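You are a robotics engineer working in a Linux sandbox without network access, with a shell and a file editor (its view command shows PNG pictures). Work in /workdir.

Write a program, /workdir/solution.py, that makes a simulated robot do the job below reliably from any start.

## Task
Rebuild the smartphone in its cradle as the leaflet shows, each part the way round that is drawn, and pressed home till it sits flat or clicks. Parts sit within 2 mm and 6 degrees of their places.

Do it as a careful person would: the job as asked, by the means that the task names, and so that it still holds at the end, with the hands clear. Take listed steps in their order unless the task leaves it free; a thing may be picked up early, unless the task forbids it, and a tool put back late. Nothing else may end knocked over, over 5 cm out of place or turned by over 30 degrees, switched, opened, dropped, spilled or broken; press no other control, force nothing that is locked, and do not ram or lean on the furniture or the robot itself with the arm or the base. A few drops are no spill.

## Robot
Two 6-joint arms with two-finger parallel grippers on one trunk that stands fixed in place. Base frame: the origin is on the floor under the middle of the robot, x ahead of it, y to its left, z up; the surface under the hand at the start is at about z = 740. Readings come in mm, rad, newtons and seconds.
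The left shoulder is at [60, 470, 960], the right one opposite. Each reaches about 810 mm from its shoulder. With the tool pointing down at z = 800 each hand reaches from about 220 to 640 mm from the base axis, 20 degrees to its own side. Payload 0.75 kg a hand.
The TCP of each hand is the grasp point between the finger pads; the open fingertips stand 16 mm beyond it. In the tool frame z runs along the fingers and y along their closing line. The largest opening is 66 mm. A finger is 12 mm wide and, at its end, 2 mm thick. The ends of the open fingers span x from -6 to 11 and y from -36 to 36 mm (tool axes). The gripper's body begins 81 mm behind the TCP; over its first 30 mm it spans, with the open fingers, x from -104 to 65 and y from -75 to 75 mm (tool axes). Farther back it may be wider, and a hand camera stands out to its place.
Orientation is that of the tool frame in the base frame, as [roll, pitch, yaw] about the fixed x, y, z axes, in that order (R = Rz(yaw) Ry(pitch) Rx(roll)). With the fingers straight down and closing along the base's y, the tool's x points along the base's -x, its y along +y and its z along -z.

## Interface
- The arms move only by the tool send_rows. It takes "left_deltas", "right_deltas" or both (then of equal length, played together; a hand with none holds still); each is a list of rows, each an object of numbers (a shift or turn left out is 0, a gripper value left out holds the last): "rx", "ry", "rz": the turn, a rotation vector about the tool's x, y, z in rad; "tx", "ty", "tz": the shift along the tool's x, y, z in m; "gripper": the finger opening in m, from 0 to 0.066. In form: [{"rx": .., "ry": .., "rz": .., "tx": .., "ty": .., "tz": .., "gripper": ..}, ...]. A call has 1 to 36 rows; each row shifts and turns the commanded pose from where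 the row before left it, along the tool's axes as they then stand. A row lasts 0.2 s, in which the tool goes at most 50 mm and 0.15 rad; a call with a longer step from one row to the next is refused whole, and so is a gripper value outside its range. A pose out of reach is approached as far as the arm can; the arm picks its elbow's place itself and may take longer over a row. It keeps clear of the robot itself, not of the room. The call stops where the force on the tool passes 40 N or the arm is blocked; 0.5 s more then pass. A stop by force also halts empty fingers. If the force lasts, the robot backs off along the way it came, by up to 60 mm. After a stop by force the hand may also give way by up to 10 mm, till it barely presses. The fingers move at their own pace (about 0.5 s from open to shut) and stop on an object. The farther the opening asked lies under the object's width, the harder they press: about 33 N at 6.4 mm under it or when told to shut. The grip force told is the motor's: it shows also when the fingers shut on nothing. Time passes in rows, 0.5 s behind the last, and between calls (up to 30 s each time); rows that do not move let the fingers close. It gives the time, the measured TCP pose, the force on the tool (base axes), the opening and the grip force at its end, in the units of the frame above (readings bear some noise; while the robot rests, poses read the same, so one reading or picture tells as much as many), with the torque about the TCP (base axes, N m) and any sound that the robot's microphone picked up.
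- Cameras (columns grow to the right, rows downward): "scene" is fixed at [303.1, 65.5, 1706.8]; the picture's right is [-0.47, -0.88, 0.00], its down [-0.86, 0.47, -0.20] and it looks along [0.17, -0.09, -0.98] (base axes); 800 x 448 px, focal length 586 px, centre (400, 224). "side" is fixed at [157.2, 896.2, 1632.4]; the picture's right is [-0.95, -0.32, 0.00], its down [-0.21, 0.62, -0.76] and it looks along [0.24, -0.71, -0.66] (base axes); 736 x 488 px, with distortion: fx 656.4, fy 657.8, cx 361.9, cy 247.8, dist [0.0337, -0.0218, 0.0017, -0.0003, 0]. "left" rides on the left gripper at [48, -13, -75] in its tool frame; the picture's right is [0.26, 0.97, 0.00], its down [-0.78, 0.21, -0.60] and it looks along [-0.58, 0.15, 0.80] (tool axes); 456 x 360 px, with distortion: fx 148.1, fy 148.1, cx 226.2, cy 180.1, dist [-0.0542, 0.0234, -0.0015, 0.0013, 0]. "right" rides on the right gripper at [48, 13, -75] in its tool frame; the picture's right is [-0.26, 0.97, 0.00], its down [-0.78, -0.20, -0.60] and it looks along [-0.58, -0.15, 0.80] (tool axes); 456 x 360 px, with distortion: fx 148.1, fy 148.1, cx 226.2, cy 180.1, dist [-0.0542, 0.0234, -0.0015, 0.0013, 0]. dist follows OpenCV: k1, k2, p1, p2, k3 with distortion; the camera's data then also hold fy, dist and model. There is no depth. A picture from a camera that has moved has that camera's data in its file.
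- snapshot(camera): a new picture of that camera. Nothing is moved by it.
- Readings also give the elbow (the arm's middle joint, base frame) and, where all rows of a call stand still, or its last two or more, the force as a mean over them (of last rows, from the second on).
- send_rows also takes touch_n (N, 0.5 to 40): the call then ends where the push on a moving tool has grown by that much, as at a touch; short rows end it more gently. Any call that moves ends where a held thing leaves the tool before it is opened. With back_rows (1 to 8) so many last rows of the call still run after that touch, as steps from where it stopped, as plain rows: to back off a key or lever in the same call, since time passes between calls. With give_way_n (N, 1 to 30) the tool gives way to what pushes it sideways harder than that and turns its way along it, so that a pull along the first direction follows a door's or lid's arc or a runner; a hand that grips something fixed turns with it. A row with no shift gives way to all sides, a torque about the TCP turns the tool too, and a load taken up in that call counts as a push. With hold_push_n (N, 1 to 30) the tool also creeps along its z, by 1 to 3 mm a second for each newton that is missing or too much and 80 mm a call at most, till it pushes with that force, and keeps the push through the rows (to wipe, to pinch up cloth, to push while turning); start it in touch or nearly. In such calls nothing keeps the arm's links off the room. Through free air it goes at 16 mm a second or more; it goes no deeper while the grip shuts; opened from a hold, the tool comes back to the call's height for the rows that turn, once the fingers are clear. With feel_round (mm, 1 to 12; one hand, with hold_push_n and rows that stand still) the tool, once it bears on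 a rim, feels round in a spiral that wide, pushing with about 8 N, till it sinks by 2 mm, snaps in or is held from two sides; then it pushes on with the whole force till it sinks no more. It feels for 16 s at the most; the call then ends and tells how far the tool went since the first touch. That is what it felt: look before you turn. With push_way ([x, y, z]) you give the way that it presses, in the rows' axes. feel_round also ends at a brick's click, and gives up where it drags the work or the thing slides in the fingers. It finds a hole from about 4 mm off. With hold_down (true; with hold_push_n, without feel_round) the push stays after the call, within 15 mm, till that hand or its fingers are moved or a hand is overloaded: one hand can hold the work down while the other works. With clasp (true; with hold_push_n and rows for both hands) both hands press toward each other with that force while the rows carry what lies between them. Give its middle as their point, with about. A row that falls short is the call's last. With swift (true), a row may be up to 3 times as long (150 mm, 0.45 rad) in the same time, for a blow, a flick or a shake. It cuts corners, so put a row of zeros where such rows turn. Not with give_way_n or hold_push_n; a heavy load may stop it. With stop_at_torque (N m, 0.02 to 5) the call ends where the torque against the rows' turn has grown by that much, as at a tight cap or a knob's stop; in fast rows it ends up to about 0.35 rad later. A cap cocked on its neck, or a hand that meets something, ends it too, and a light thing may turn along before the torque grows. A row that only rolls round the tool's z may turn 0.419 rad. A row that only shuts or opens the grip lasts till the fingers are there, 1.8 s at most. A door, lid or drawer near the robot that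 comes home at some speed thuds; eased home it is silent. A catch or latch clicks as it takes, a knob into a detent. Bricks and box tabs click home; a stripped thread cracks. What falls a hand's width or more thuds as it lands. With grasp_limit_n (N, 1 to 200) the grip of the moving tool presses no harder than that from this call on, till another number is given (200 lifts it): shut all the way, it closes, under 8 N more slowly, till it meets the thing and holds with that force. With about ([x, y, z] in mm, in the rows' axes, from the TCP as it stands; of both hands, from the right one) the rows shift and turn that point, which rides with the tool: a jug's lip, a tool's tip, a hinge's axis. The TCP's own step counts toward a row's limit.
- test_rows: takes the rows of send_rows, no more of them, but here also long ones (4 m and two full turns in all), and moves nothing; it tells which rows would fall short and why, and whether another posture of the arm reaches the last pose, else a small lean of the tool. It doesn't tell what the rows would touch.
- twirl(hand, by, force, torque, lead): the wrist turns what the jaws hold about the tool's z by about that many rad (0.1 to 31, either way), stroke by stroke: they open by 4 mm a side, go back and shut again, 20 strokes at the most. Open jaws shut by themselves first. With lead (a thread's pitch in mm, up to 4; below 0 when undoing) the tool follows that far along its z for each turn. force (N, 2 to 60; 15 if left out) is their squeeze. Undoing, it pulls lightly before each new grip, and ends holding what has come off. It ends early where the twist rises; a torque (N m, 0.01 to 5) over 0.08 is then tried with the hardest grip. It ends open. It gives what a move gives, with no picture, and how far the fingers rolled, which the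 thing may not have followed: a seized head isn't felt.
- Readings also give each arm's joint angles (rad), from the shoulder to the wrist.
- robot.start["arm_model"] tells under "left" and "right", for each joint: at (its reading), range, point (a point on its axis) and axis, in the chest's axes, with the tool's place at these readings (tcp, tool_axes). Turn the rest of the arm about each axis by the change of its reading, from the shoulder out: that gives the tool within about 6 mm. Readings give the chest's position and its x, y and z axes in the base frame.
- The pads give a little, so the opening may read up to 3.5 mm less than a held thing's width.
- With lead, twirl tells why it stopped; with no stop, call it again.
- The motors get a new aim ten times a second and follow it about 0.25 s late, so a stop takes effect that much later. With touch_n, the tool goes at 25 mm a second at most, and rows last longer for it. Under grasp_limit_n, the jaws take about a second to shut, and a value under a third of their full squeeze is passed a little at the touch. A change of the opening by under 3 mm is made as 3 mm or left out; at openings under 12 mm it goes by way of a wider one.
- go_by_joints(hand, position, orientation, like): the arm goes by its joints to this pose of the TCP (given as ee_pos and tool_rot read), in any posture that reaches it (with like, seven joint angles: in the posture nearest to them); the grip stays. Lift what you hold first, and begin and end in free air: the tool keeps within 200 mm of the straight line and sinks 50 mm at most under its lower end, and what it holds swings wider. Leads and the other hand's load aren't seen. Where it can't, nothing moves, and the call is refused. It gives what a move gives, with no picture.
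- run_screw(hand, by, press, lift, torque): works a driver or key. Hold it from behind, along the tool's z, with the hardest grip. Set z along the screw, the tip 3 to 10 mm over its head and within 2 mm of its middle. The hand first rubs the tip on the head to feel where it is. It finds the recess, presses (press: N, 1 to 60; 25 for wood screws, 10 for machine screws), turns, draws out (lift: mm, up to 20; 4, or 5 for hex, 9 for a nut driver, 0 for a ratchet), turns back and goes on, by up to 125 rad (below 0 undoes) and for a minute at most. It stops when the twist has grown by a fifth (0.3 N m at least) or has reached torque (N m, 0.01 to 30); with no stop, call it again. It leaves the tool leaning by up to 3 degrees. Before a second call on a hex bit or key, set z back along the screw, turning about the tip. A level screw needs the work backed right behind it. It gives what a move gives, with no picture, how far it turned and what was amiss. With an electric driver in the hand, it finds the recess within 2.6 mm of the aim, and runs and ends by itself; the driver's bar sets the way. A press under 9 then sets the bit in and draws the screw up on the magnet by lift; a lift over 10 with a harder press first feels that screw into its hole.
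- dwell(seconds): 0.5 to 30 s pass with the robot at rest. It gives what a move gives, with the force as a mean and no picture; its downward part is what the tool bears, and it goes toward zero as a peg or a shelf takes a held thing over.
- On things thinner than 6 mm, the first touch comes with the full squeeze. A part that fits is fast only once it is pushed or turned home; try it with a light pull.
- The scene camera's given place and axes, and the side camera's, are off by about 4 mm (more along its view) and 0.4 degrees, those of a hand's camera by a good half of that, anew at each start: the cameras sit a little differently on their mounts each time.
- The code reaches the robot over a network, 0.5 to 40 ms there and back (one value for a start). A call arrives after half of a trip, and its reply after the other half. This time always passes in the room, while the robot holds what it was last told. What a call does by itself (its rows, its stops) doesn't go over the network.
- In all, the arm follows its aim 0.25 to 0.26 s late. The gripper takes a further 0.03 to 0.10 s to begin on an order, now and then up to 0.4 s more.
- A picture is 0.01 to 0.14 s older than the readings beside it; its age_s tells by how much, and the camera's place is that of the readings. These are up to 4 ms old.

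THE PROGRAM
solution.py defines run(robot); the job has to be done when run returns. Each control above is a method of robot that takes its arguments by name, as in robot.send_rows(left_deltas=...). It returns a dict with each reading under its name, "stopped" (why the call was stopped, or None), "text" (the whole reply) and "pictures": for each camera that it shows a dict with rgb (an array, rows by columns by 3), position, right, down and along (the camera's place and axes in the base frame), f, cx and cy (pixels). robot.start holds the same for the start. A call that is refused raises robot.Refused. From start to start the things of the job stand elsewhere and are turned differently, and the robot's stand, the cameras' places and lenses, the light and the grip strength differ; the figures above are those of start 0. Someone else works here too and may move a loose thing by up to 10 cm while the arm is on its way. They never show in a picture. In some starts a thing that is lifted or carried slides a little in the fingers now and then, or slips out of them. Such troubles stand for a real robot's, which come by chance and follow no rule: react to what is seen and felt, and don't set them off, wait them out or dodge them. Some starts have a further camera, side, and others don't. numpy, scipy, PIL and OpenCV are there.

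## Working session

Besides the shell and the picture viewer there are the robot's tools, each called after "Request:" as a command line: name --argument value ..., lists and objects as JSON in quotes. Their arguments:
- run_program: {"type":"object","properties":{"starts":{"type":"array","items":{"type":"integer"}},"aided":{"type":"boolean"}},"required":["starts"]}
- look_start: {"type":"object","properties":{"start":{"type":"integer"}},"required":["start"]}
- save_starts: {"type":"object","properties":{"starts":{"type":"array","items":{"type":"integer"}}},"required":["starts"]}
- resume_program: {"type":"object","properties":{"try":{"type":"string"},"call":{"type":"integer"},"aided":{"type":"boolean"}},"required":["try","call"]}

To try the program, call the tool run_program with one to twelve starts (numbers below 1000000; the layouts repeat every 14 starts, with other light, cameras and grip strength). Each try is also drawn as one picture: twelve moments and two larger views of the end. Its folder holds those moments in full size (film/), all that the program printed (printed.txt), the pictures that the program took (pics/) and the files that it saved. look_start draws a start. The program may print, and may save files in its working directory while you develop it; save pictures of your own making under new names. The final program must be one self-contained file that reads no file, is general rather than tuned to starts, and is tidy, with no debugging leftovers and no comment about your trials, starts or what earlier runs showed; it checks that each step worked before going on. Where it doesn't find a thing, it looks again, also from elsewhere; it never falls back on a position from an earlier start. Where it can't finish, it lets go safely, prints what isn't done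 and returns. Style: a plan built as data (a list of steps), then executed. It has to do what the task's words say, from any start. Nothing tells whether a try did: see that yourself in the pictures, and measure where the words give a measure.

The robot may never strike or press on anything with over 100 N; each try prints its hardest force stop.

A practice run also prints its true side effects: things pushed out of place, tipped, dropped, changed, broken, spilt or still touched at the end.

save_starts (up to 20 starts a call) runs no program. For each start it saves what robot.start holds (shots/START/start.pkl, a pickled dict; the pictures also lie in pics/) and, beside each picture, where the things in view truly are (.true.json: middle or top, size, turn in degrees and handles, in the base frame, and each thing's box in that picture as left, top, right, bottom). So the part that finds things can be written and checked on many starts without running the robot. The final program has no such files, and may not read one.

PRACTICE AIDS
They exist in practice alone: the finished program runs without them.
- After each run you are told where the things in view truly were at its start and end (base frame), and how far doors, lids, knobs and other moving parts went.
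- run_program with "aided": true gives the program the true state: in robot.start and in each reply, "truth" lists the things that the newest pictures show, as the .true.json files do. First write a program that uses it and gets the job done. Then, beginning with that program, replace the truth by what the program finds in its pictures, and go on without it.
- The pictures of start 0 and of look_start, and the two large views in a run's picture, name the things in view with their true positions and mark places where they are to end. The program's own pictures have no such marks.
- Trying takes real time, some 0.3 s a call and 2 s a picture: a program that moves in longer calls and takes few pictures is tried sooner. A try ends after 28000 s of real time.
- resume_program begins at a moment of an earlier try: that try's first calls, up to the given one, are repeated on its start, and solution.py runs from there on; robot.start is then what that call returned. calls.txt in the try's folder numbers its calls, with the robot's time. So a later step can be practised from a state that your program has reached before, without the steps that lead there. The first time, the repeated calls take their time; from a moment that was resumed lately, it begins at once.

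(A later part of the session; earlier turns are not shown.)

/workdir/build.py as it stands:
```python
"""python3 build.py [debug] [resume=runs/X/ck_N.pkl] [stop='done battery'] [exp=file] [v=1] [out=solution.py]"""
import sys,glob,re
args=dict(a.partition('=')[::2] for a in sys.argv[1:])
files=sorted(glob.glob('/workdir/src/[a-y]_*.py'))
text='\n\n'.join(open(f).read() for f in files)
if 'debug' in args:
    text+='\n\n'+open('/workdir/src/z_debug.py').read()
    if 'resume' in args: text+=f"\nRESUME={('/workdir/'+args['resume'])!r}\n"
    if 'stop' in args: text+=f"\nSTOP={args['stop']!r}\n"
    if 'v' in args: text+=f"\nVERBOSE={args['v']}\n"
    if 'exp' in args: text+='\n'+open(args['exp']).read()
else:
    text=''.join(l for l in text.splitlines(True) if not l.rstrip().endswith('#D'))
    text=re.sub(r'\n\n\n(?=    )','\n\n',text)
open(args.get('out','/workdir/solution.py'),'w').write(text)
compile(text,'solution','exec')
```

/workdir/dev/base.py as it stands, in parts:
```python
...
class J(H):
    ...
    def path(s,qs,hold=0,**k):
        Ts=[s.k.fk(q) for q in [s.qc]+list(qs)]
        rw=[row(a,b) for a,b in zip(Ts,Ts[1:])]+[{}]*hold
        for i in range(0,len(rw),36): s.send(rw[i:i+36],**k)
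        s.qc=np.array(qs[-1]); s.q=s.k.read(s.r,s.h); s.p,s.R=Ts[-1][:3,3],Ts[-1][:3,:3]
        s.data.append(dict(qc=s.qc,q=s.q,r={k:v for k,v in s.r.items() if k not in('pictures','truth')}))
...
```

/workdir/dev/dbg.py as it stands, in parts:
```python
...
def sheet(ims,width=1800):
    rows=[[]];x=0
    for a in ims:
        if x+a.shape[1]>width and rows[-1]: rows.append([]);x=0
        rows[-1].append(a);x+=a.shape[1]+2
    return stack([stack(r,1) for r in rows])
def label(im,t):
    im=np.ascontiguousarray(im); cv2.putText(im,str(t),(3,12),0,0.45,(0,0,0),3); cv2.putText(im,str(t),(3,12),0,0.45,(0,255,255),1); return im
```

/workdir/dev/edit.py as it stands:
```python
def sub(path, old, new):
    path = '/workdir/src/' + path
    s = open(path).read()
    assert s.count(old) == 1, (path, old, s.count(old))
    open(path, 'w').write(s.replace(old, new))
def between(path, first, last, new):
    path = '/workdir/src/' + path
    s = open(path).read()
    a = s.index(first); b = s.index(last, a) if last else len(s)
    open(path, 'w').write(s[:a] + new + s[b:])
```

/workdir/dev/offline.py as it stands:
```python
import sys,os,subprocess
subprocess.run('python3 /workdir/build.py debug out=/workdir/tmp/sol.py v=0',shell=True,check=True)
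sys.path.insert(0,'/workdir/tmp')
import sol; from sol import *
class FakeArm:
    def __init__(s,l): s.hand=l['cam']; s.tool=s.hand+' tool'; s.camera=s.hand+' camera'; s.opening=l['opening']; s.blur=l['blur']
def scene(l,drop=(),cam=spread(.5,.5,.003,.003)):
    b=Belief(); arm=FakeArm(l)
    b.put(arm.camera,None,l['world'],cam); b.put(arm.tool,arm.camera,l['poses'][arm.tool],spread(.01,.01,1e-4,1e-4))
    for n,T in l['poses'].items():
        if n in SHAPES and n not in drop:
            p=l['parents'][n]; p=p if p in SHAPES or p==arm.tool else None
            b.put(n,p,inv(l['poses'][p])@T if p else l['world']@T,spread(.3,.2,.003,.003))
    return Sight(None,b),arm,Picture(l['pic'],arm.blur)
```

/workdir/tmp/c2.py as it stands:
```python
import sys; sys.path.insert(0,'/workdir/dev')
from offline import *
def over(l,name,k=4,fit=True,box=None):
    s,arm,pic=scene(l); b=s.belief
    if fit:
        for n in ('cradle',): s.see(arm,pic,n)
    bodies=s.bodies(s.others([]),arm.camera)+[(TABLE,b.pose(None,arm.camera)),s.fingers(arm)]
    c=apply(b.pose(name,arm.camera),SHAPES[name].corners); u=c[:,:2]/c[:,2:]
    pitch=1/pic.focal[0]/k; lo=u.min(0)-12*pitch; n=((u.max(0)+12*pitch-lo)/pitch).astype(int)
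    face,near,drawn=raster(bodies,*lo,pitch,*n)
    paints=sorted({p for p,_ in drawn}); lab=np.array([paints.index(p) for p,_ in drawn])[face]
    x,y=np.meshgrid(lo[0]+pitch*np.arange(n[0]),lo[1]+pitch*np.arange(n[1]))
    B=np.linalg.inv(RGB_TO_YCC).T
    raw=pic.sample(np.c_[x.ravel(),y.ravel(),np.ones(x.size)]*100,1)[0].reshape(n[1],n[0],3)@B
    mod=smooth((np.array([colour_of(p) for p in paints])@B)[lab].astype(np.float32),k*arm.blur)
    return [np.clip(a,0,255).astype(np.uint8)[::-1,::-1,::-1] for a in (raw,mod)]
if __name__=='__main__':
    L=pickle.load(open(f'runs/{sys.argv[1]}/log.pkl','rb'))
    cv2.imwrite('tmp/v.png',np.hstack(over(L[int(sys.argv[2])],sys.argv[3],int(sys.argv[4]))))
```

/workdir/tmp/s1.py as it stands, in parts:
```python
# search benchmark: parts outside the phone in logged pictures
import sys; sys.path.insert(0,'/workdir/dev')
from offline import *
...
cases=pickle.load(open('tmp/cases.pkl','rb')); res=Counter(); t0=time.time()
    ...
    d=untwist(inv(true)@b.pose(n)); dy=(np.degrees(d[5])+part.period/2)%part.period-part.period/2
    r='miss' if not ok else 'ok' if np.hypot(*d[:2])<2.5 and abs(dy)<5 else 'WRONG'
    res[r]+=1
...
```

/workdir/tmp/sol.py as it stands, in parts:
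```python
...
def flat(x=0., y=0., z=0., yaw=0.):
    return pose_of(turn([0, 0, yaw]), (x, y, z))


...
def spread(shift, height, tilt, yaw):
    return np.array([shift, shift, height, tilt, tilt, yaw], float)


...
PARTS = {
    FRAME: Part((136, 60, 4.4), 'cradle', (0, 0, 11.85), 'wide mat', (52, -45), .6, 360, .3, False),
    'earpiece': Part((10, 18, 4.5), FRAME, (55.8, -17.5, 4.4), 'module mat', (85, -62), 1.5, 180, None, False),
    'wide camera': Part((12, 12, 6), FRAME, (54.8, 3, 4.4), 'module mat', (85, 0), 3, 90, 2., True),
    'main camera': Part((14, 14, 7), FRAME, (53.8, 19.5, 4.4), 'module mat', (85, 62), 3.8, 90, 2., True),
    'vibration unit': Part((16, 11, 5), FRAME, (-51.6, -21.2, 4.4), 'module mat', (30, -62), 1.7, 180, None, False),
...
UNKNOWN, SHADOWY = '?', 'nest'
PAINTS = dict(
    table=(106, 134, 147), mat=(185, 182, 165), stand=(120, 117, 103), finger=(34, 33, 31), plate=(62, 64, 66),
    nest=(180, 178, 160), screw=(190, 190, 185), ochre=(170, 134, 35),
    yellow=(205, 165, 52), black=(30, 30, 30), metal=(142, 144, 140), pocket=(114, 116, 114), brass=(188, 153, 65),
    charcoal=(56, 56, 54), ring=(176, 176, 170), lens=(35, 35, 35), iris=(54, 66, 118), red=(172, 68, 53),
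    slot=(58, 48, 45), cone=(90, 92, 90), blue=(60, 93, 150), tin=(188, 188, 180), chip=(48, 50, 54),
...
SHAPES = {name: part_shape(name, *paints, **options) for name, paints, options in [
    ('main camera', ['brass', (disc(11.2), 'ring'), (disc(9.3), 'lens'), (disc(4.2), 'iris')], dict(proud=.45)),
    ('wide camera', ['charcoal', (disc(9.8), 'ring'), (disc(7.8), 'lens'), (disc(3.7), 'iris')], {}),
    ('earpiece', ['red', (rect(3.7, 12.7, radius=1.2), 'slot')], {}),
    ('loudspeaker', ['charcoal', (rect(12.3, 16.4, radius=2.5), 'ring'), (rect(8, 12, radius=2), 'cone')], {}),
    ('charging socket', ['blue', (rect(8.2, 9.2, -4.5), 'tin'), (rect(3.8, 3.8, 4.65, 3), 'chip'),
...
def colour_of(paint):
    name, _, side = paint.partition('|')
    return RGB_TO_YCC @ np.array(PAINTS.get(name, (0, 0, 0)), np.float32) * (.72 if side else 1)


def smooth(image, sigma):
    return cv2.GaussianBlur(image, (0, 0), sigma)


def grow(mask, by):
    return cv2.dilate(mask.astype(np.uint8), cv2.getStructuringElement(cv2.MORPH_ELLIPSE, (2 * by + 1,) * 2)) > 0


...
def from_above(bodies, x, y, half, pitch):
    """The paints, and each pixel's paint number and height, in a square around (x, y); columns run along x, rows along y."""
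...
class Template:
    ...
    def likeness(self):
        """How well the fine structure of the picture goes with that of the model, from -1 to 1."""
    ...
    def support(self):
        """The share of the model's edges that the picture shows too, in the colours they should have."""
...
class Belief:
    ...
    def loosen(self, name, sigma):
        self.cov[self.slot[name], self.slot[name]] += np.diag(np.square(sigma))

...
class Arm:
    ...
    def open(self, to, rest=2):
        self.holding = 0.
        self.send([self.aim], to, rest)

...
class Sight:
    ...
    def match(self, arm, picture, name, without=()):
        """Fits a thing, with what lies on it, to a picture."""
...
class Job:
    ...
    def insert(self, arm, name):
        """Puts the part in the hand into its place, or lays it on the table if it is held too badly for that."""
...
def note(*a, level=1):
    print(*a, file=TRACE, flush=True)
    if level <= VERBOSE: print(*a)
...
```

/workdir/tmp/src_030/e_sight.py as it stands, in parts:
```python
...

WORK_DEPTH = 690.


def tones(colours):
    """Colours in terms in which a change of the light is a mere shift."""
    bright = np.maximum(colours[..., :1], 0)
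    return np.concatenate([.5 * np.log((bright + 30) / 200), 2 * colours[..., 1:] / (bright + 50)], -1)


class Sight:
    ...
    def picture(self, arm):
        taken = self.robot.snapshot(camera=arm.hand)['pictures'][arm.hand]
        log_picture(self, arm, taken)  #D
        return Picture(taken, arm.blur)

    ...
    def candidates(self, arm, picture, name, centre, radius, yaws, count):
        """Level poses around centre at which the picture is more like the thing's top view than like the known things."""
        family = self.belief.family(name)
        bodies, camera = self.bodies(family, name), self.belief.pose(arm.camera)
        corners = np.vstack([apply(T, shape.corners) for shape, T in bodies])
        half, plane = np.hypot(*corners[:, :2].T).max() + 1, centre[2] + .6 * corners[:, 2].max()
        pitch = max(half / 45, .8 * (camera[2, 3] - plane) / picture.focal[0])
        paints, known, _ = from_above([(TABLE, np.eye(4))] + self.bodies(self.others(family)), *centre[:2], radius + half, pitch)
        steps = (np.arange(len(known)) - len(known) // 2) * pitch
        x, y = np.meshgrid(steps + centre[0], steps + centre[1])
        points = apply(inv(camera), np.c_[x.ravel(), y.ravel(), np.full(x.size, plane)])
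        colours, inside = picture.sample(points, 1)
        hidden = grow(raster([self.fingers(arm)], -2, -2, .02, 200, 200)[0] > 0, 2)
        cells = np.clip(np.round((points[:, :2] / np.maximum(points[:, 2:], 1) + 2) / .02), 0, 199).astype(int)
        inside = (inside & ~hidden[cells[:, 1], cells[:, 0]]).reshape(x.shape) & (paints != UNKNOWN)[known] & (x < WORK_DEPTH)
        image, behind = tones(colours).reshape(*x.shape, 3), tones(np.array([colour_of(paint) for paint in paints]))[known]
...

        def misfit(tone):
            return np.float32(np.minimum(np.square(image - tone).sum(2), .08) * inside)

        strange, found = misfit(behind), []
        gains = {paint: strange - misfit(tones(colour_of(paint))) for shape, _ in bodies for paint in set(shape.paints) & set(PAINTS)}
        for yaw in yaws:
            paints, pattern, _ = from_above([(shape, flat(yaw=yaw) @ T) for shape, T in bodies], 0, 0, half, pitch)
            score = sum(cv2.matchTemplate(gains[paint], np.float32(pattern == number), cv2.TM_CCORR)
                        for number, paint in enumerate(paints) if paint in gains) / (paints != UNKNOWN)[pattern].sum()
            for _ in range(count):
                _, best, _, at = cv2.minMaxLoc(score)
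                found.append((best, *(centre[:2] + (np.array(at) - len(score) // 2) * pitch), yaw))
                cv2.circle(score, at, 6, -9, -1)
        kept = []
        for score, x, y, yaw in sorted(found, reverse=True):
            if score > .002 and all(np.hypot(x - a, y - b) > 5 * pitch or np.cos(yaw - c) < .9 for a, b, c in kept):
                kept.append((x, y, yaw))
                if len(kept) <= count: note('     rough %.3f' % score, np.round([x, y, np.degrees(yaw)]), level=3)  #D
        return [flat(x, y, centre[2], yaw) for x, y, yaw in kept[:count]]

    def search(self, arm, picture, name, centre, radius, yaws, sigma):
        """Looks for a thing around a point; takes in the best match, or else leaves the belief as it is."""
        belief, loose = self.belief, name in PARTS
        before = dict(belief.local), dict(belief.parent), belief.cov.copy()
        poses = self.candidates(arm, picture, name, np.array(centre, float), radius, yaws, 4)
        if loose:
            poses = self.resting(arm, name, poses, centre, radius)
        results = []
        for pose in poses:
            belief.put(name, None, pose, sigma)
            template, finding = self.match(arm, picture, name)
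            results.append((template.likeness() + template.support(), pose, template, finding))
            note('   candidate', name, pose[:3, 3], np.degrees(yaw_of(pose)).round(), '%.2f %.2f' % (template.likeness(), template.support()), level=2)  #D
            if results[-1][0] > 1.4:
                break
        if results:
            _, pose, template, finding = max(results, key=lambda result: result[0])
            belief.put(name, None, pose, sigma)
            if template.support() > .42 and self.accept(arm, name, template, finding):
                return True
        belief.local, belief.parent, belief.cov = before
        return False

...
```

```bash
cd /workdir && cat > tmp/ed.py <<'E'
import sys; sys.path.insert(0,'/workdir/dev')
from edit import *
between('e_sight.py', "        def misfit(tone):", "    def search(self", '''        def misfit(tone):
            return np.float32(np.minimum(np.square(image - tone).sum(2) / .08, 1) * inside)

        def mean_under(layer, mask, weights=1):
            return cv2.matchTemplate(np.float32(layer), np.float32(mask * weights / mask.sum()), cv2.TM_CCORR)

        strange, scores = misfit(behind), []
        gains = {paint: strange - misfit(tones(colour_of(paint))) for shape, _ in bodies for paint in set(shape.paints) & set(PAINTS)}
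        for yaw in yaws:
            paints, pattern, _ = from_above([(shape, flat(yaw=yaw) @ T) for shape, T in bodies], 0, 0, half, pitch)
            body = (paints != UNKNOWN)[pattern]
            core, ring = ~grow(~body, 1), grow(body, 5) & ~grow(body, 3)
            drawn = smooth(np.float32(tones(np.array([colour_of(paint) for paint in paints]))[pattern]), .7)
            drawn -= drawn[core].mean(0)
            colours = sum(mean_under(gains[paint], body, pattern == number) for number, paint in enumerate(paints) if paint in gains)
            common = sum(mean_under(image[..., i], core, drawn[..., i]) for i in range(3))
            variance = mean_under(np.square(image).sum(2), core) - sum(mean_under(image[..., i], core) ** 2 for i in range(3))
            markings = 2 * common / (variance + np.square(drawn[core]).sum(1).mean() + .001) * mean_under(inside, core) ** 3
            scores.append(WEIGHTS[0] * colours + markings - WEIGHTS[1] * mean_under(np.where(inside, strange, .3), ring))
        scores, found = np.array(scores), []
        for _ in range(count):
            which, row, column = np.unravel_index(scores.argmax(), scores.shape)
            found.append(flat(*(centre[:2] + (np.array([column, row]) - scores.shape[1] // 2) * pitch), centre[2], yaws[which]))
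            note('     rough %.3f' % scores.max(), found[-1][:2, 3], np.degrees(yaws[which]).round(), level=3)  #D
            for layer, yaw in zip(scores, yaws):
                if np.cos(yaw - yaws[which]) > .7 or len(found) > 2:
                    cv2.circle(layer, (column, row), 8, -9, -1)
        return found

''')
sub('e_sight.py', "half, plane = np.hypot(*corners[:, :2].T).max() + 1, centre[2] + .6 * corners[:, 2].max()\n        pitch = max(half / 45, .8 * (camera[2, 3] - plane) / picture.focal[0])\n",
 "extent, plane = np.hypot(*corners[:, :2].T).max(), centre[2] + .6 * corners[:, 2].max()\n        pitch = max(extent / 45, .8 * (camera[2, 3] - plane) / picture.focal[0])\n        half = extent + 6 * pitch\n")
sub('e_sight.py', "radius, yaws, 4)", "radius, yaws, 8)")
sub('e_sight.py', "WORK_DEPTH = 690.", "WORK_DEPTH = 690.\nWEIGHTS = [1, .7]")
E
python3 tmp/ed.py; sed -i 's/np.hypot(\*d\[:2\])<2.5 and abs(dy)<5/np.hypot(*d[:2])<6 and abs(dy)<5/' tmp/s1.py;  time python3 tmp/s1.py
```

```text
2 035_start16 138 chip shield miss  
9 035_start16 175 board cover miss  
14 035_start16 66 board cover WRONG [15.51 18.47 -6.62] 89
15 035_start16 107 board cover miss  
25 035_start16 16 charging socket miss  
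28 035_start16 67 charging socket miss  
40 035_start31 10 main board miss  
54 035_start31 68 main board WRONG [ 8.31 25.96 -7.12] 8
88 035_start23 16 battery miss  
93 035_start23 15 wide camera WRONG [ 0.12 -0.93  0.12] -13
96 030_start23 71 main board miss  
113 029_start14 60 charging socket miss  
Counter({'ok': 124, 'miss': 9, 'WRONG': 3}) 0.7 s each
real	1m40.758s
user	1m40.462s
sys	0m0.277s
```

```bash
cd /workdir && python3 tmp/s1.py 9 14 25 40 54 88 93 | grep -v candid | awk '/rough/{n++; if(n>3) next} !/rough/{n=0} {print}' | cut -c1-110; python3 - <<'E'
import pickle,cv2,numpy as np,sys
sys.path.insert(0,'/workdir/dev'); import dbg
C=pickle.load(open('/workdir/tmp/cases.pkl','rb'))
ims=[dbg.label(np.ascontiguousarray(C[j][3]['pic']['rgb'][:,:,::-1]),f'{j} {C[j][2]}') for j in (2,9,14,25,40,54,88,113)]
cv2.imwrite('/workdir/tmp/v.png',dbg.sheet(ims,1850))
E
```

```text
[ 425.63 -203.75  752.91    0.     -0.     -0.24]
     rough 0.063 [ 382.99 -284.93] -10.0
     rough 0.057 [ 381.53 -290.79] -10.0
     rough 0.046 [ 383.73 -279.08] -18.0
   see r board cover     like 0.54 sup 0.48 shift [-1.41 -2.47  1.09] [ 43.   3. -21.] chi 1.2 blur 0.63
9 035_start16 175 board cover miss  
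[ 424.21 -204.06  752.98    0.      0.     -0.24]
     rough -0.053 [ 519.97 -271.92] 75.0
     rough -0.059 [ 518.35 -272.74] -97.0
     rough -0.062 [ 513.47 -270.3 ] 75.0
   see r board cover     like 0.68 sup 0.65 shift [ 4.96 -2.92  0.4 ] [  -6.   -3. -148.] chi 1.7 blur 0.59
14 035_start16 66 board cover WRONG [15.51 18.47 -6.62] 89
[ 522.77 -275.65  752.99   -0.      0.     -0.24]
     rough 0.217 [ 463.63 -299.5 ] -39.0
     rough 0.212 [ 540.27 -445.41] 81.0
     rough 0.194 [ 578.59 -444.68] 96.0
25 035_start16 16 charging socket miss  
[432.92 180.22 752.95   0.    -0.     0.17]
     rough -0.135 [479.38 240.38] 17.0
     rough -0.135 [479.38 240.38] 197.0
     rough -0.135 [480.95 234.09] 197.0
40 035_start31 10 main board miss  
[432.14 181.25 753.01   0.    -0.     0.17]
     rough -0.140 [442.04 195.26] -162.0
     rough -0.140 [442.04 195.26] 18.0
     rough -0.141 [440.46 201.55] -162.0
   see l main board      like 0.89 sup 0.62 shift [-4.17 -1.28 -0.14] [16.  3.  3.] chi 1.1 blur 0.61
54 035_start31 68 main board WRONG [ 8.31 25.96 -7.12] 8
[396.68 312.22 752.66   0.     0.     0.03]
     rough -0.077 [289.39 216.53] 91.0
     rough -0.098 [289.39 227.34] 91.0
     rough -0.099 [288.19 216.53] 181.0
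   see l battery         like 0.43 sup 0.43 shift [1.25 2.71 0.88] [ -14.   11. -127.] chi 1.2 blur 0.67
88 035_start23 16 battery miss  
[563.04 -71.9  753.     0.    -0.     0.08]
     rough 0.664 [563.3  -72.63] -12.0
     rough 0.421 [558.57  -9.9 ] 3.0
     rough 0.011 [646.16  12.59] -42.0
   see r wide camera     like 0.75 sup 0.53 shift [ 0.12 -0.29  0.12] [-2.  0. 59.] chi 0.4 blur 0.55
93 035_start23 15 wide camera WRONG [ 0.12 -0.93  0.12] -13
Counter({'miss': 4, 'WRONG': 3}) 0.1 s each
```

View /workdir/tmp/v.png

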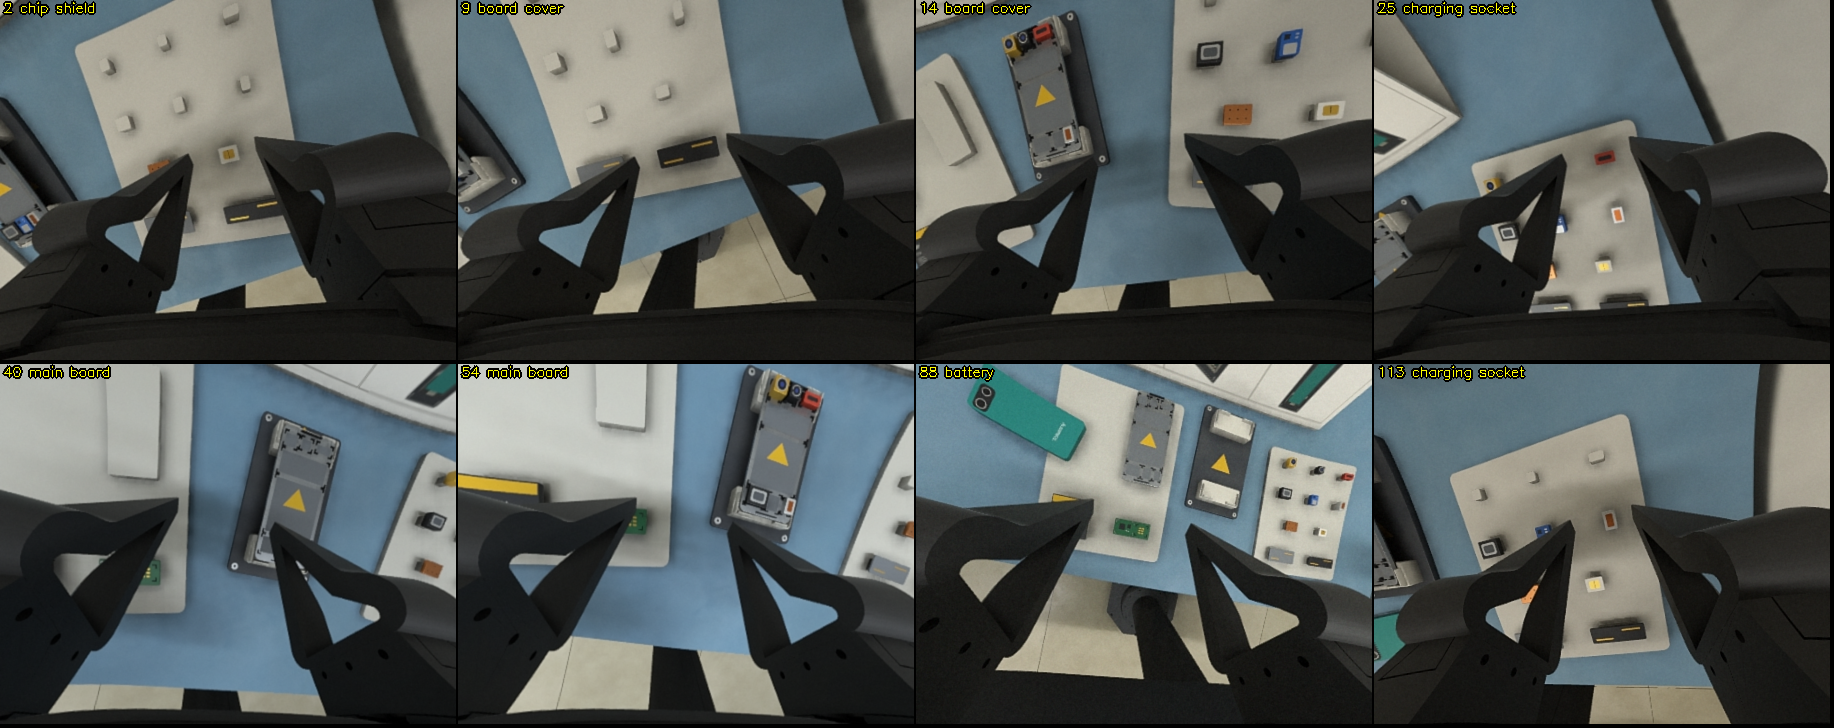

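```bash
cd /workdir && cat > tmp/like.py <<'E'
import sys,re,numpy as np,collections
D=collections.defaultdict(list)
for run in sys.argv[1:]:
    for l in open(f'/workdir/runs/{run}/trace.txt'):
        m=re.match(r'   see . (.*?) +like (\S+) sup (\S+)',l)
        if m: D[m[1]].append((float(m[2]),float(m[3])))
for n,v in D.items():
    v=np.array(v); print(f'{n:16s} {len(v):4d} like',np.percentile(v[:,0],[0,5,20,50]).round(2),'sup',np.percentile(v[:,1],[0,5,20,50]).round(2))
E
python3 tmp/like.py 035_start16 035_start31 035_start18 029_start14; grep -n -A12 "LEG board cover left" runs/035_start31/trace.txt | grep -v "^.*run t" | cut -c1-130 | head -40;  grep -n "shut\|  at " runs/035_start31/trace.txt | tail -12
```

```text
cradle            474 like [0.24 0.84 0.87 0.92] sup [0.29 0.67 0.72 0.8 ]
left tool           8 like [0.84 0.85 0.88 0.92] sup [0.64 0.66 0.71 0.77]
wide mat           65 like [0.59 0.62 0.79 0.85] sup [0.41 0.46 0.64 0.71]
back cover         43 like [0.7  0.75 0.79 0.93] sup [0.65 0.69 0.75 0.81]
module mat        100 like [0.6  0.64 0.77 0.85] sup [0.39 0.47 0.58 0.7 ]
right tool          4 like [0.87 0.88 0.91 0.94] sup [0.68 0.68 0.7  0.77]
screen frame      421 like [-0.07  0.3   0.87  0.92] sup [-0.01  0.13  0.68  0.76]
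earpiece           71 like [0.73 0.76 0.85 0.91] sup [0.6  0.72 0.78 0.84]
wide camera        46 like [0.85 0.88 0.92 0.94] sup [0.63 0.68 0.73 0.79]
main camera        48 like [0.07 0.73 0.87 0.93] sup [0.02 0.49 0.71 0.8 ]
vibration unit     61 like [0.68 0.78 0.84 0.94] sup [0.63 0.67 0.72 0.77]
loudspeaker        41 like [0.91 0.93 0.94 0.96] sup [0.59 0.68 0.73 0.77]
charging socket    30 like [0.74 0.76 0.81 0.88] sup [0.64 0.65 0.69 0.75]
main board        128 like [0.41 0.76 0.86 0.92] sup [0.26 0.67 0.74 0.8 ]
card reader        38 like [0.31 0.38 0.73 0.97] sup [0.48 0.52 0.61 0.81]
chip shield        36 like [0.59 0.7  0.8  0.86] sup [0.71 0.74 0.77 0.8 ]
battery            35 like [0.73 0.81 0.85 0.89] sup [0.6  0.66 0.7  0.73]
speaker cover      30 like [0.82 0.82 0.91 0.93] sup [0.45 0.48 0.66 0.72]
board cover        39 like [0.77 0.77 0.81 0.89] sup [0.49 0.57 0.63 0.73]
1169:LEG board cover left cost 0.5 heading 0 lean 36 tilt [0. 0.]
1171-  picture 153 t=902.7
1172-   see l cradle          like 0.92 sup 0.75 shift [ 0.16 -0.6   0.27] [ 1.  1. -1.] chi 1.3 blur 0.73
1173-   see l board cover     like 0.93 sup 0.83 shift [-0.03  1.33  0.18] [  0.   1. -15.] chi 0.8 blur 0.74
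1174-   OFFSET board cover [-168.63  -39.81  -27.77   -0.35    1.28  -11.5 ]
1176-  picture 154 t=904.4
1177-   see l cradle          like 0.87 sup 0.72 shift [-0.05 -0.09 -0.43] [-1. -1.  1.] chi 1.9 blur 0.72
1178-   see l board cover     like 0.92 sup 0.80 shift [ 0.08 -0.12 -0.05] [ 0.  1. -2.] chi 1.2 blur 0.76
1179-   OFFSET board cover [-168.64  -39.84  -27.74   -0.08    1.64  -14.09]
--
1185:LEG board cover left cost 2.0 heading 0 lean 36 tilt [0. 0.]
1187-  picture 155 t=919.0
1188-   see l cradle          like 0.92 sup 0.75 shift [ 0.18 -0.14  0.17] [ 4.  1. -2.] chi 1.6 blur 0.78
1189-   see l board cover     like 0.93 sup 0.87 shift [ 1.43  9.41 -0.81] [-22.  19.  16.] chi 3.3 blur 0.78
1190-   OFFSET board cover [-167.08  -30.48  -28.52  -21.77   20.63    2.13]
1191:LEG board cover left cost 4.5 heading 0 lean 36 tilt [0. 0.]
1193-  picture 156 t=921.0
1194-   see l cradle          like 0.91 sup 0.74 shift [-0.2   0.11  0.11] [-1.  1.  2.] chi 1.7 blur 0.79
1195-   see l board cover     like 0.96 sup 0.85 shift [-0.21 -0.06  0.57] [14. 12.  3.] chi 1.6 blur 0.79
1196-   OFFSET board cover [-167.2   -30.45  -28.13   -7.47   32.44    3.57]
1198-  picture 157 t=922.7
1199-   see l cradle          like 0.87 sup 0.71 shift [-0.05  0.11 -0.65] [-1. -0.  2.] chi 2.4 blur 0.76
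1200-   see l board cover     like 0.93 sup 0.83 shift [-0.   -0.05  0.18] [12.  7.  2.] chi 0.8 blur 0.80
1201-   OFFSET board cover [-167.25  -30.46  -27.86    3.22   39.6     4.8 ]
1002:   at [-0.06  0.82 -0.  ] opening 65
1003:   shut [-0.36  1.14  0.21] width 52.2 of 53
1083:   at [ 0.21 -0.14  0.53] opening 66
1084:   shut [-0.22 -0.84  0.09] width 54.0 of 55
1158:   at [-0.2   0.29 -0.06] opening 66
1159:   shut [-0.02  0.38 -0.23] width 54.0 of 55
1183:   at [-0.2  -0.91 -0.44] opening 66
1184:   shut [-1.06  0.7  -0.94] width 0.0 of 55
1206:   at [-0.81  0.5   0.23] opening 66
1207:   shut [-0.76  0.97 -0.26] width 54.0 of 55
1306:   at [-0.11 -0.03  0.26] opening 66
1307:   shut [-0.96  0.2   0.48] width 58.8 of 60
```

```bash
cd /workdir && for r in 035_start16 035_start31 029_start14; do awk -v r=$r '/picture/{p=$2} /see . card reader/ && $6<0.75 {print r,p,$0}' runs/$r/trace.txt | cut -c1-130; done;  for r in 035_start16 035_start31 029_start14; do awk -v r=$r '/picture/{p=$2} /see . (cradle|wide mat|module mat)/ && (/like 0\.[0-6]/) {print r,p,$0}' runs/$r/trace.txt | cut -c1-130; done | head -30
```

```text
035_start16 140    see r card reader     like 0.74 sup 0.63 shift [0.28 0.14 0.26] [-11.  -6.   9.] chi 0.5 blur 0.63
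035_start16 141    see r card reader     like 0.73 sup 0.61 shift [ 0.02 -0.12  0.31] [-14.  -8.   4.] chi 0.4 blur 0.70
035_start31 94    see r card reader     like 0.38 sup 0.53 shift [ 0.06  0.15 -0.22] [-17.  -2.  20.] chi 0.5 blur 0.64
035_start31 94    see r card reader     like 0.38 sup 0.52 shift [ 0.08  0.17 -0.41] [-45.  -5.  37.] chi 0.5 blur 0.64
035_start31 97    see l card reader     like 0.66 sup 0.56 shift [ 0.22  0.   -0.22] [ 18. -10.  -6.] chi 0.5 blur 0.69
035_start31 98    see l card reader     like 0.67 sup 0.57 shift [-0.01  0.01 -0.45] [ 27.  -8. -30.] chi 0.8 blur 0.70
029_start14 110    see r card reader     like 0.40 sup 0.52 shift [ 0.18 -0.12 -0.22] [-14.  -0.  11.] chi 0.4 blur 0.55
029_start14 110    see r card reader     like 0.31 sup 0.48 shift [ 0.21 -0.33 -0.73] [-71.  -5.  42.] chi 0.8 blur 0.55
029_start14 113    see l card reader     like 0.72 sup 0.61 shift [ 0.31 -0.19 -0.03] [  3.  -6. -23.] chi 0.5 blur 0.56
035_start16 7    see r cradle          like 0.24 sup 0.29 shift [-15.82   0.52  -1.37] [ 6.  5. 15.] chi 2.9 blur 0.66
035_start16 16    see r module mat      like 0.61 sup 0.49 shift [-0.81 -0.36 -0.67] [-0. -8. -1.] chi 1.9 blur 0.65
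035_start16 17    see r module mat      like 0.67 sup 0.45 shift [0.05 0.1  0.39] [ 2.  6. -0.] chi 2.2 blur 0.69
035_start16 36    see r module mat      like 0.62 sup 0.41 shift [-0.4   0.06  0.27] [-0. -1. -0.] chi 1.0 blur 0.66
035_start16 37    see r module mat      like 0.64 sup 0.47 shift [ 0.06 -0.1  -0.39] [ 1. -5.  1.] chi 1.9 blur 0.64
035_start16 130    see r wide mat        like 0.62 sup 0.45 shift [-0.9  -3.28 -1.82] [-0.  8. -6.] chi 6.2 blur 0.60
035_start16 131    see r wide mat        like 0.61 sup 0.46 shift [-0.11 -0.31 -0.33] [2. 0. 3.] chi 2.3 blur 0.59
035_start16 198    see l wide mat        like 0.62 sup 0.57 shift [ 0.42 -0.26 -0.63] [-4.  6. -2.] chi 2.9 blur 0.66
035_start16 199    see l wide mat        like 0.59 sup 0.55 shift [ 0.22 -0.03 -0.36] [-3.  3. -3.] chi 3.3 blur 0.68
035_start31 169    see l wide mat        like 0.65 sup 0.41 shift [-0.06  1.43 -1.86] [ 3. -4.  0.] chi 2.8 blur 0.65
029_start14 16    see r module mat      like 0.64 sup 0.56 shift [-0.45  1.85  0.57] [-4.  4.  3.] chi 2.8 blur 0.57
029_start14 26    see r module mat      like 0.69 sup 0.58 shift [-0.06  1.18  0.67] [-3.  2.  2.] chi 2.2 blur 0.58
029_start14 39    see r module mat      like 0.67 sup 0.58 shift [-0.36  0.28  0.79] [-4.  0. -0.] chi 1.4 blur 0.55
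029_start14 110    see r module mat      like 0.64 sup 0.56 shift [0.24 0.71 0.94] [-4.  1.  3.] chi 1.8 blur 0.55
029_start14 123    see r module mat      like 0.63 sup 0.46 shift [-0.15 -0.1  -1.71] [ 3. 10.  1.] chi 2.6 blur 0.55
029_start14 125    see l module mat      like 0.69 sup 0.48 shift [-0.45 -0.42 -0.19] [-2.  1. -0.] chi 2.2 blur 0.55
029_start14 137    see l wide mat        like 0.64 sup 0.54 shift [ 0.24  0.1  -0.85] [-13.  -1.   1.] chi 3.8 blur 0.55
029_start14 149    see r module mat      like 0.60 sup 0.39 shift [-0.51  0.4  -0.31] [-3.  3. -0.] chi 1.7 blur 0.55
029_start14 150    see l module mat      like 0.68 sup 0.50 shift [-1.69 -1.26 -2.16] [ 3.  8. -4.] chi 3.4 blur 0.55
029_start14 151    see l module mat      like 0.65 sup 0.47 shift [-0.6  -0.4  -0.54] [ 0.  1. -1.] chi 2.6 blur 0.55
```

```bash
cd /workdir && cat > tmp/c5.py <<'E'
import sys; sys.path.insert(0,'/workdir/dev'); sys.path.insert(0,'/workdir/tmp')
from c2 import *
import dbg
# c5.py k run:i:name ...
ims=[]; cache={}
for a in sys.argv[2:]:
    run,i,n=a.split(':'); L=cache.setdefault(run,None) or pickle.load(open(f'runs/{run}/log.pkl','rb')); cache[run]=L
    ims.append(dbg.label(np.hstack(over(L[int(i)],n,int(sys.argv[1]),fit=False)),a[4:]))
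cv2.imwrite('tmp/v.png',dbg.sheet(ims,1800))
E
python3 tmp/c5.py 5 "035_start31:94:card reader" "035_start31:97:card reader" "029_start14:110:card reader" "035_start16:140:card reader"; sed -n '/picture 7 /,/FOUND/p' runs/035_start16/trace.txt | cut -c1-130 | head -24
```

```text
  picture 7 t=61.5
   see r cradle          like 0.24 sup 0.29 shift [-15.82   0.52  -1.37] [ 6.  5. 15.] chi 2.9 blur 0.66
   see r screen frame    like 0.21 sup 0.13 shift [ 0.8  -2.15 -0.58] [-1.  3. 21.] chi 0.9 blur 0.66
   see r screen frame    like 0.16 sup 0.12 shift [ 1.91 -2.17 -0.44] [-24.  44.  22.] chi 0.7 blur 0.66
   OFFSET screen frame [-174.22   24.44  -17.95    0.49   -0.25  -28.27]
   run t=64.0 miss [ 1.25 -0.54  1.44] [-1.59 -2.54 -6.14] F [-2.1 -5.5  0.4] sag [  4. -20.   7.  21.  -4.  -5.] q [ 1.15  0.6   
  picture 8 t=64.0
   see r cradle          like 0.94 sup 0.86 shift [-19.23   2.07   0.28] [-8.  0. 23.] chi 3.3 blur 0.66
     rough 0.050 [379. -21.  -0.]
     rough 0.046 [ 377.  -21. -180.]
     rough 0.042 [ 366.  -21. -180.]
     rough 0.041 [367. -21.  -0.]
   candidate screen frame [378.66 -21.24 740.01] -0.0 0.85 0.68
   see r screen frame    like 0.85 sup 0.68 shift [ 0.31 -0.2  -1.09] [-2. -2. -0.] chi 0.4 blur 0.63
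FOUND screen frame [378.89 -21.4  738.98  -0.09  -0.11  -0.25]
```

View /workdir/tmp/v.png

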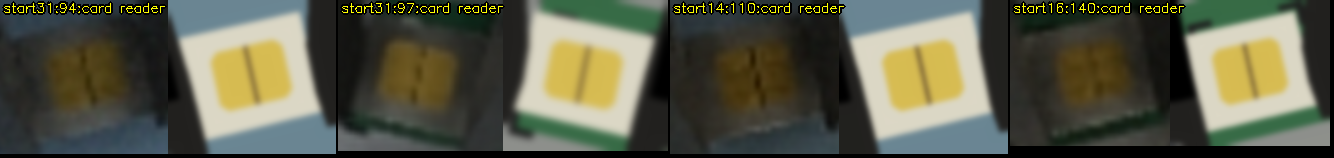

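```bash
cd /workdir && python3 - <<'E' > tmp/args.txt
import pickle
for run in ('035_start31','035_start16'):
    L=pickle.load(open(f'runs/{run}/log.pkl','rb')); last={}
    for i,l in enumerate(L):
        for n,p in l['parents'].items():
            if p and p.endswith('tool') and 'camera' != n.split()[-1] or (p and p.endswith('tool') and n in('main camera','wide camera')): last.setdefault(n,[]).append(i)
    for n,v in last.items():
        if n not in ('screen frame','back cover','battery'): print(f'{run}:{v[-1]}:{n}')
E
tr '\n' '\0' < tmp/args.txt | xargs -0 python3 tmp/c5.py 3
```

```text
(no output)
```

View /workdir/tmp/v.png

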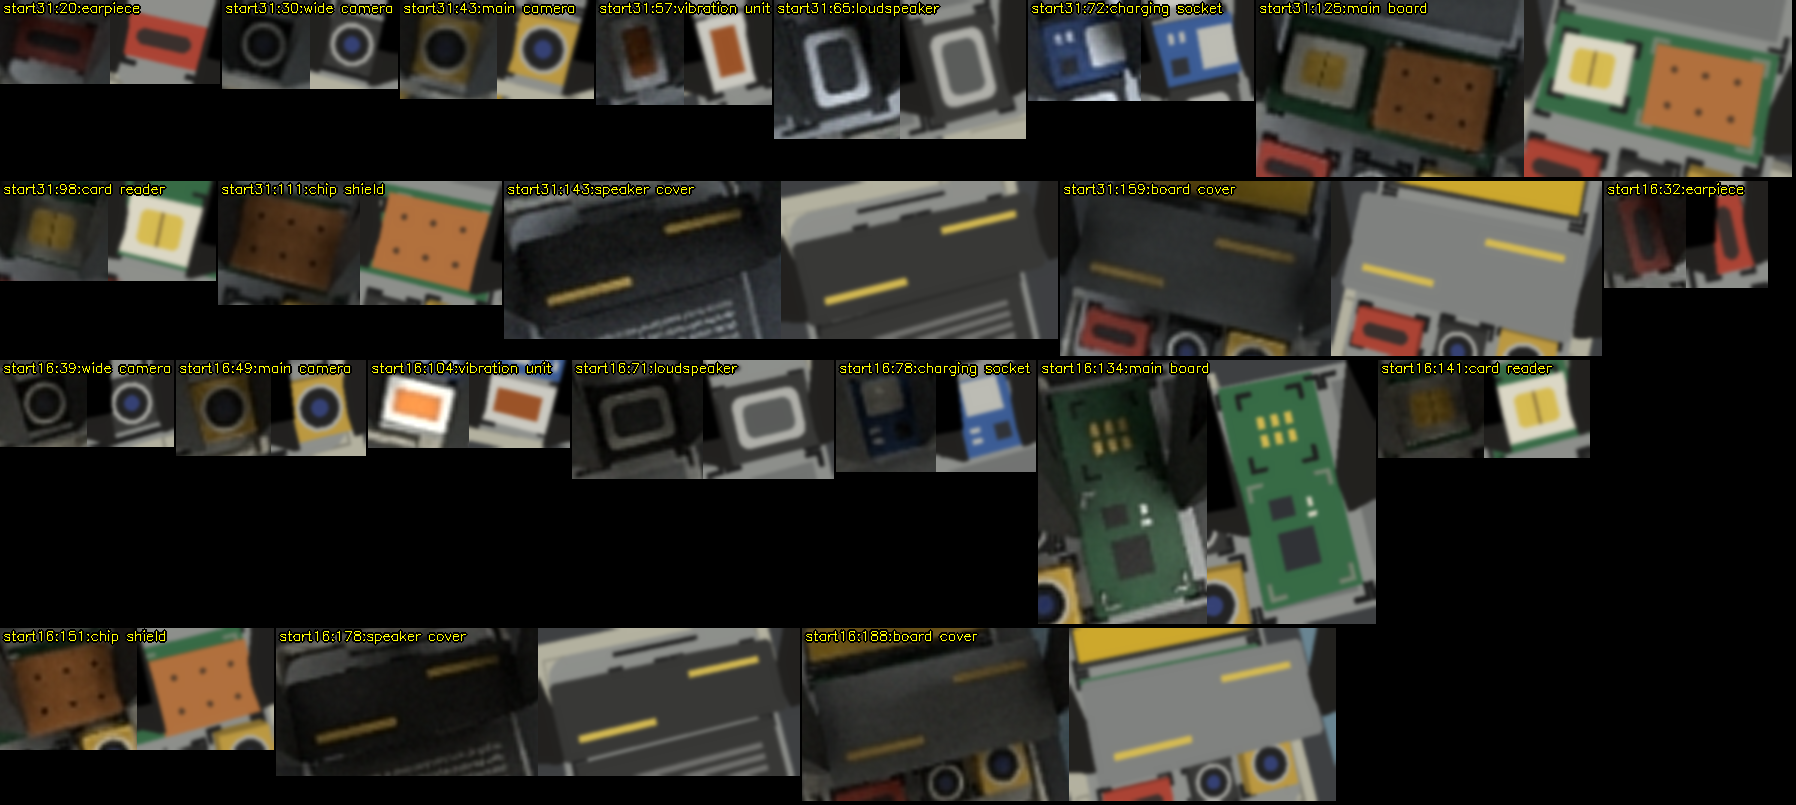

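```bash
cd /workdir && cat > tmp/h1.py <<'E'
import sys; sys.path.insert(0,'/workdir/dev')
from offline import *
import copy
base=sol.colour_of; DIM=1
def colour_of(p): return base(p.rstrip('~'))*(DIM if p.endswith('~') else 1)
sol.colour_of=colour_of
R={}
for run in ('035_start31','035_start16','029_start14'):
    L=pickle.load(open(f'runs/{run}/log.pkl','rb'))
    for i,l in enumerate(L):
        for n,p in l['parents'].items():
            if p and p.endswith('tool') and n in PARTS and max(PARTS[n].size)<30:
                orig=SHAPES[n]; sh=copy.copy(orig); sh.paints=[q+'~' for q in sh.paints]; SHAPES[n]=sh; row=[]
                for DIM in (1,.75,.55):
                    s,arm,pic=scene(l); s.belief.loosen(n,spread(.8,.8,.05,.05)); t,f=s.match(arm,pic,n); row+=[t.likeness(),t.support(),np.hypot(*f[2][:2]),abs(f[2][5])*57]
                SHAPES[n]=orig; R.setdefault(n,[]).append(row)
for n,v in R.items():
    v=np.array(v); print(f'{n:16s}',len(v),'min like',v[:,::4].min(0),'mean',v[:,::4].mean(0),'sup',v[:,1::4].mean(0),'shift',v[:,2::4].mean(0),'yaw',v[:,3::4].mean(0))
E
python3 tmp/h1.py
```

```text
earpiece         20 min like [0.68 0.68 0.64] mean [0.83 0.86 0.85] sup [0.75 0.78 0.77] shift [0.24 0.26 0.29] yaw [0.47 0.54 0.56]
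wide camera      8 min like [0.91 0.93 0.92] mean [0.95 0.95 0.93] sup [0.71 0.74 0.74] shift [0.14 0.15 0.14] yaw [0.96 1.09 1.  ]
main camera      10 min like [0.74 0.74 0.73] mean [0.9  0.9  0.87] sup [0.75 0.76 0.74] shift [0.19 0.18 0.18] yaw [0.77 0.87 0.99]
vibration unit   21 min like [0.68 0.67 0.56] mean [0.83 0.81 0.75] sup [0.72 0.71 0.63] shift [0.19 0.2  0.22] yaw [0.34 0.45 0.57]
loudspeaker      8 min like [0.92 0.92 0.9 ] mean [0.95 0.95 0.93] sup [0.69 0.71 0.71] shift [0.24 0.26 0.27] yaw [0.29 0.28 0.27]
charging socket  6 min like [0.74 0.75 0.74] mean [0.81 0.8  0.79] sup [0.66 0.65 0.62] shift [0.13 0.16 0.16] yaw [0.8  0.86 0.99]
card reader      8 min like [0.37 0.43 0.44] mean [0.63 0.65 0.66] sup [0.57 0.6  0.6 ] shift [0.18 0.19 0.19] yaw [0.68 0.89 1.09]
chip shield      8 min like [0.75 0.72 0.6 ] mean [0.8  0.78 0.7 ] sup [0.77 0.75 0.68] shift [0.32 0.31 0.31] yaw [0.4  0.54 0.65]
```

```bash
cd /workdir && grep -h "DRAWN" runs/035_start*/trace.txt | cut -c9-130; grep -n -A3 "HOVER charging" runs/035_start16/trace.txt | cut -c1-150; grep "INSPECT vib\|INSPECT main b" runs/035_start16/trace.txt runs/035_start31/trace.txt | cut -c10-150
```

```text
earpiece True corner [-4.26 -3.55 -3.32] [  52. -174.  -11.] worst [4.3  3.63]
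earpiece True corner [-5.7  -6.76 -2.64] [  58. -160.  -29.] worst [5.74 7.02]
earpiece True corner [-1.21 -5.51 -2.08] [  52. -174.  -30.] worst [1.25 5.79]
earpiece True corner [-2.49 -3.8  -2.51] [  64. -163.  -17.] worst [2.53 3.96]
earpiece True corner [ 0.24 -0.55 -0.25] [  46. -217.   19.] worst [0.2  0.57]
vibration unit True corner [ 0.42  0.68 -2.37] [ 117. -123.  -15.] worst [0.59 0.69]
loudspeaker True corner [-0.11 -0.1  -0.44] [ 17. -97. -15.] worst [0.29 0.32]
vibration unit True corner [-0.03 -1.21 -0.42] [  92. -139.   26.] worst [0.34 1.24]
vibration unit True corner [-0.05 -1.11 -0.71] [ 100. -156.   12.] worst [0.26 1.14]
vibration unit True corner [ 0.06 -0.96 -1.04] [ 107. -146.   16.] worst [0.18 0.99]
vibration unit True corner [-0.05 -0.99 -1.28] [  98. -130.   17.] worst [0.25 1.02]
vibration unit True corner [-0.45  0.01 -1.03] [ -96. -102.   -5.] worst [0.48 0.19]
main board True corner [ 0.03 -0.25 -0.28] [-12. -91.   3.] worst [0.07 0.25]
battery True corner [-0.04 -0.22 -0.58] [12. -7. -1.] worst [0.05 0.23]
earpiece True corner [ 0.2   0.19 -1.68] [ 174. -166.  -23.] worst [0.67 0.14]
earpiece True corner [-0.4   0.15 -0.79] [ -95. -181.    1.] worst [0.44 0.15]
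vibration unit True corner [ 0.18  0.51 -2.7 ] [ 131. -122.  -14.] worst [0.32 0.5 ]
loudspeaker True corner [ 0.34 -0.47 -1.06] [  16. -161.   12.] worst [0.33 0.48]
main board True corner [ 0.17 -0.31  0.08] [-28. -67. -23.] worst [1.05 0.32]
main board True corner [-0.03 -0.28  0.45] [-28. -47.  -1.] worst [0.03 0.28]
main board True corner [0.08 0.16 0.38] [-16. -49. -14.] worst [0.63 0.53]
battery True corner [-0.38 -0.14  0.56] [-23. -27.  10.] worst [0.38 0.69]
645:  HOVER charging socket 5 lift 0.0 [ 0.07 -0.17  1.45] [-2. -0.  1.]
646-   room 5
647-   run t=508.6 miss [ 1.58 -1.42 -0.05] [-1.42 -1.7  -0.19] F [-4.1 -7.1  2.3] sag [ -1. -22.  22.  10. -14.  -6.] q [ 0.95  0.76  1.37 -0.72  0.7
648-  picture 79 t=508.6
start16/trace.txt:  INSPECT vibration unit 3 [ -0.06  -0.14  -0.16 -29.57  18.16   1.12] misfit [0.15 0.15]
start16/trace.txt:  INSPECT vibration unit 3 [  0.1    1.4    0.72 105.3   44.26 -53.74] misfit [1.85 1.67]
start16/trace.txt:  INSPECT vibration unit 3 [ 0.15 -0.35 -0.21 14.83 21.82 10.11] misfit [0.43 0.04]
start16/trace.txt:  INSPECT main board 3 [ 0.33 -0.08 -0.02 -4.02  9.15 -2.83] misfit [0.4 0.2]
start16/trace.txt:  INSPECT main board 3 [ 0.05 -0.21 -0.   -0.84 -1.13  1.  ] misfit [0.23 0.03]
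start16/trace.txt:  INSPECT vibration unit 3 [ 0.   -0.14 -0.52 10.32 -7.14 17.83] misfit [ 0.28 -0.41]
start31/trace.txt:  INSPECT vibration unit 3 [ -0.07  -0.1   -0.14 -10.76  16.48  19.19] misfit [0.25 0.05]
start31/trace.txt:  INSPECT vibration unit 3 [-0.04 -0.46 -0.29 -5.11 12.01 12.86] misfit [ 0.57 -0.17]
start31/trace.txt:  INSPECT main board 3 [ 0.15 -0.04 -0.26  3.23 17.29 -5.79] misfit [0.31 0.03]
start31/trace.txt:  INSPECT main board 3 [ -0.23  -0.74   0.9  -20.98   6.53 -30.98] misfit [1.14 1.53]
start31/trace.txt:  INSPECT main board 3 [ 0.56 -0.09 -0.17 10.11 -6.33 -0.27] misfit [0.57 0.17]
start31/trace.txt:  INSPECT vibration unit 3 [-0.3  -0.4  -0.57 -8.03 -6.32 22.33] misfit [ 0.58 -0.48]
```

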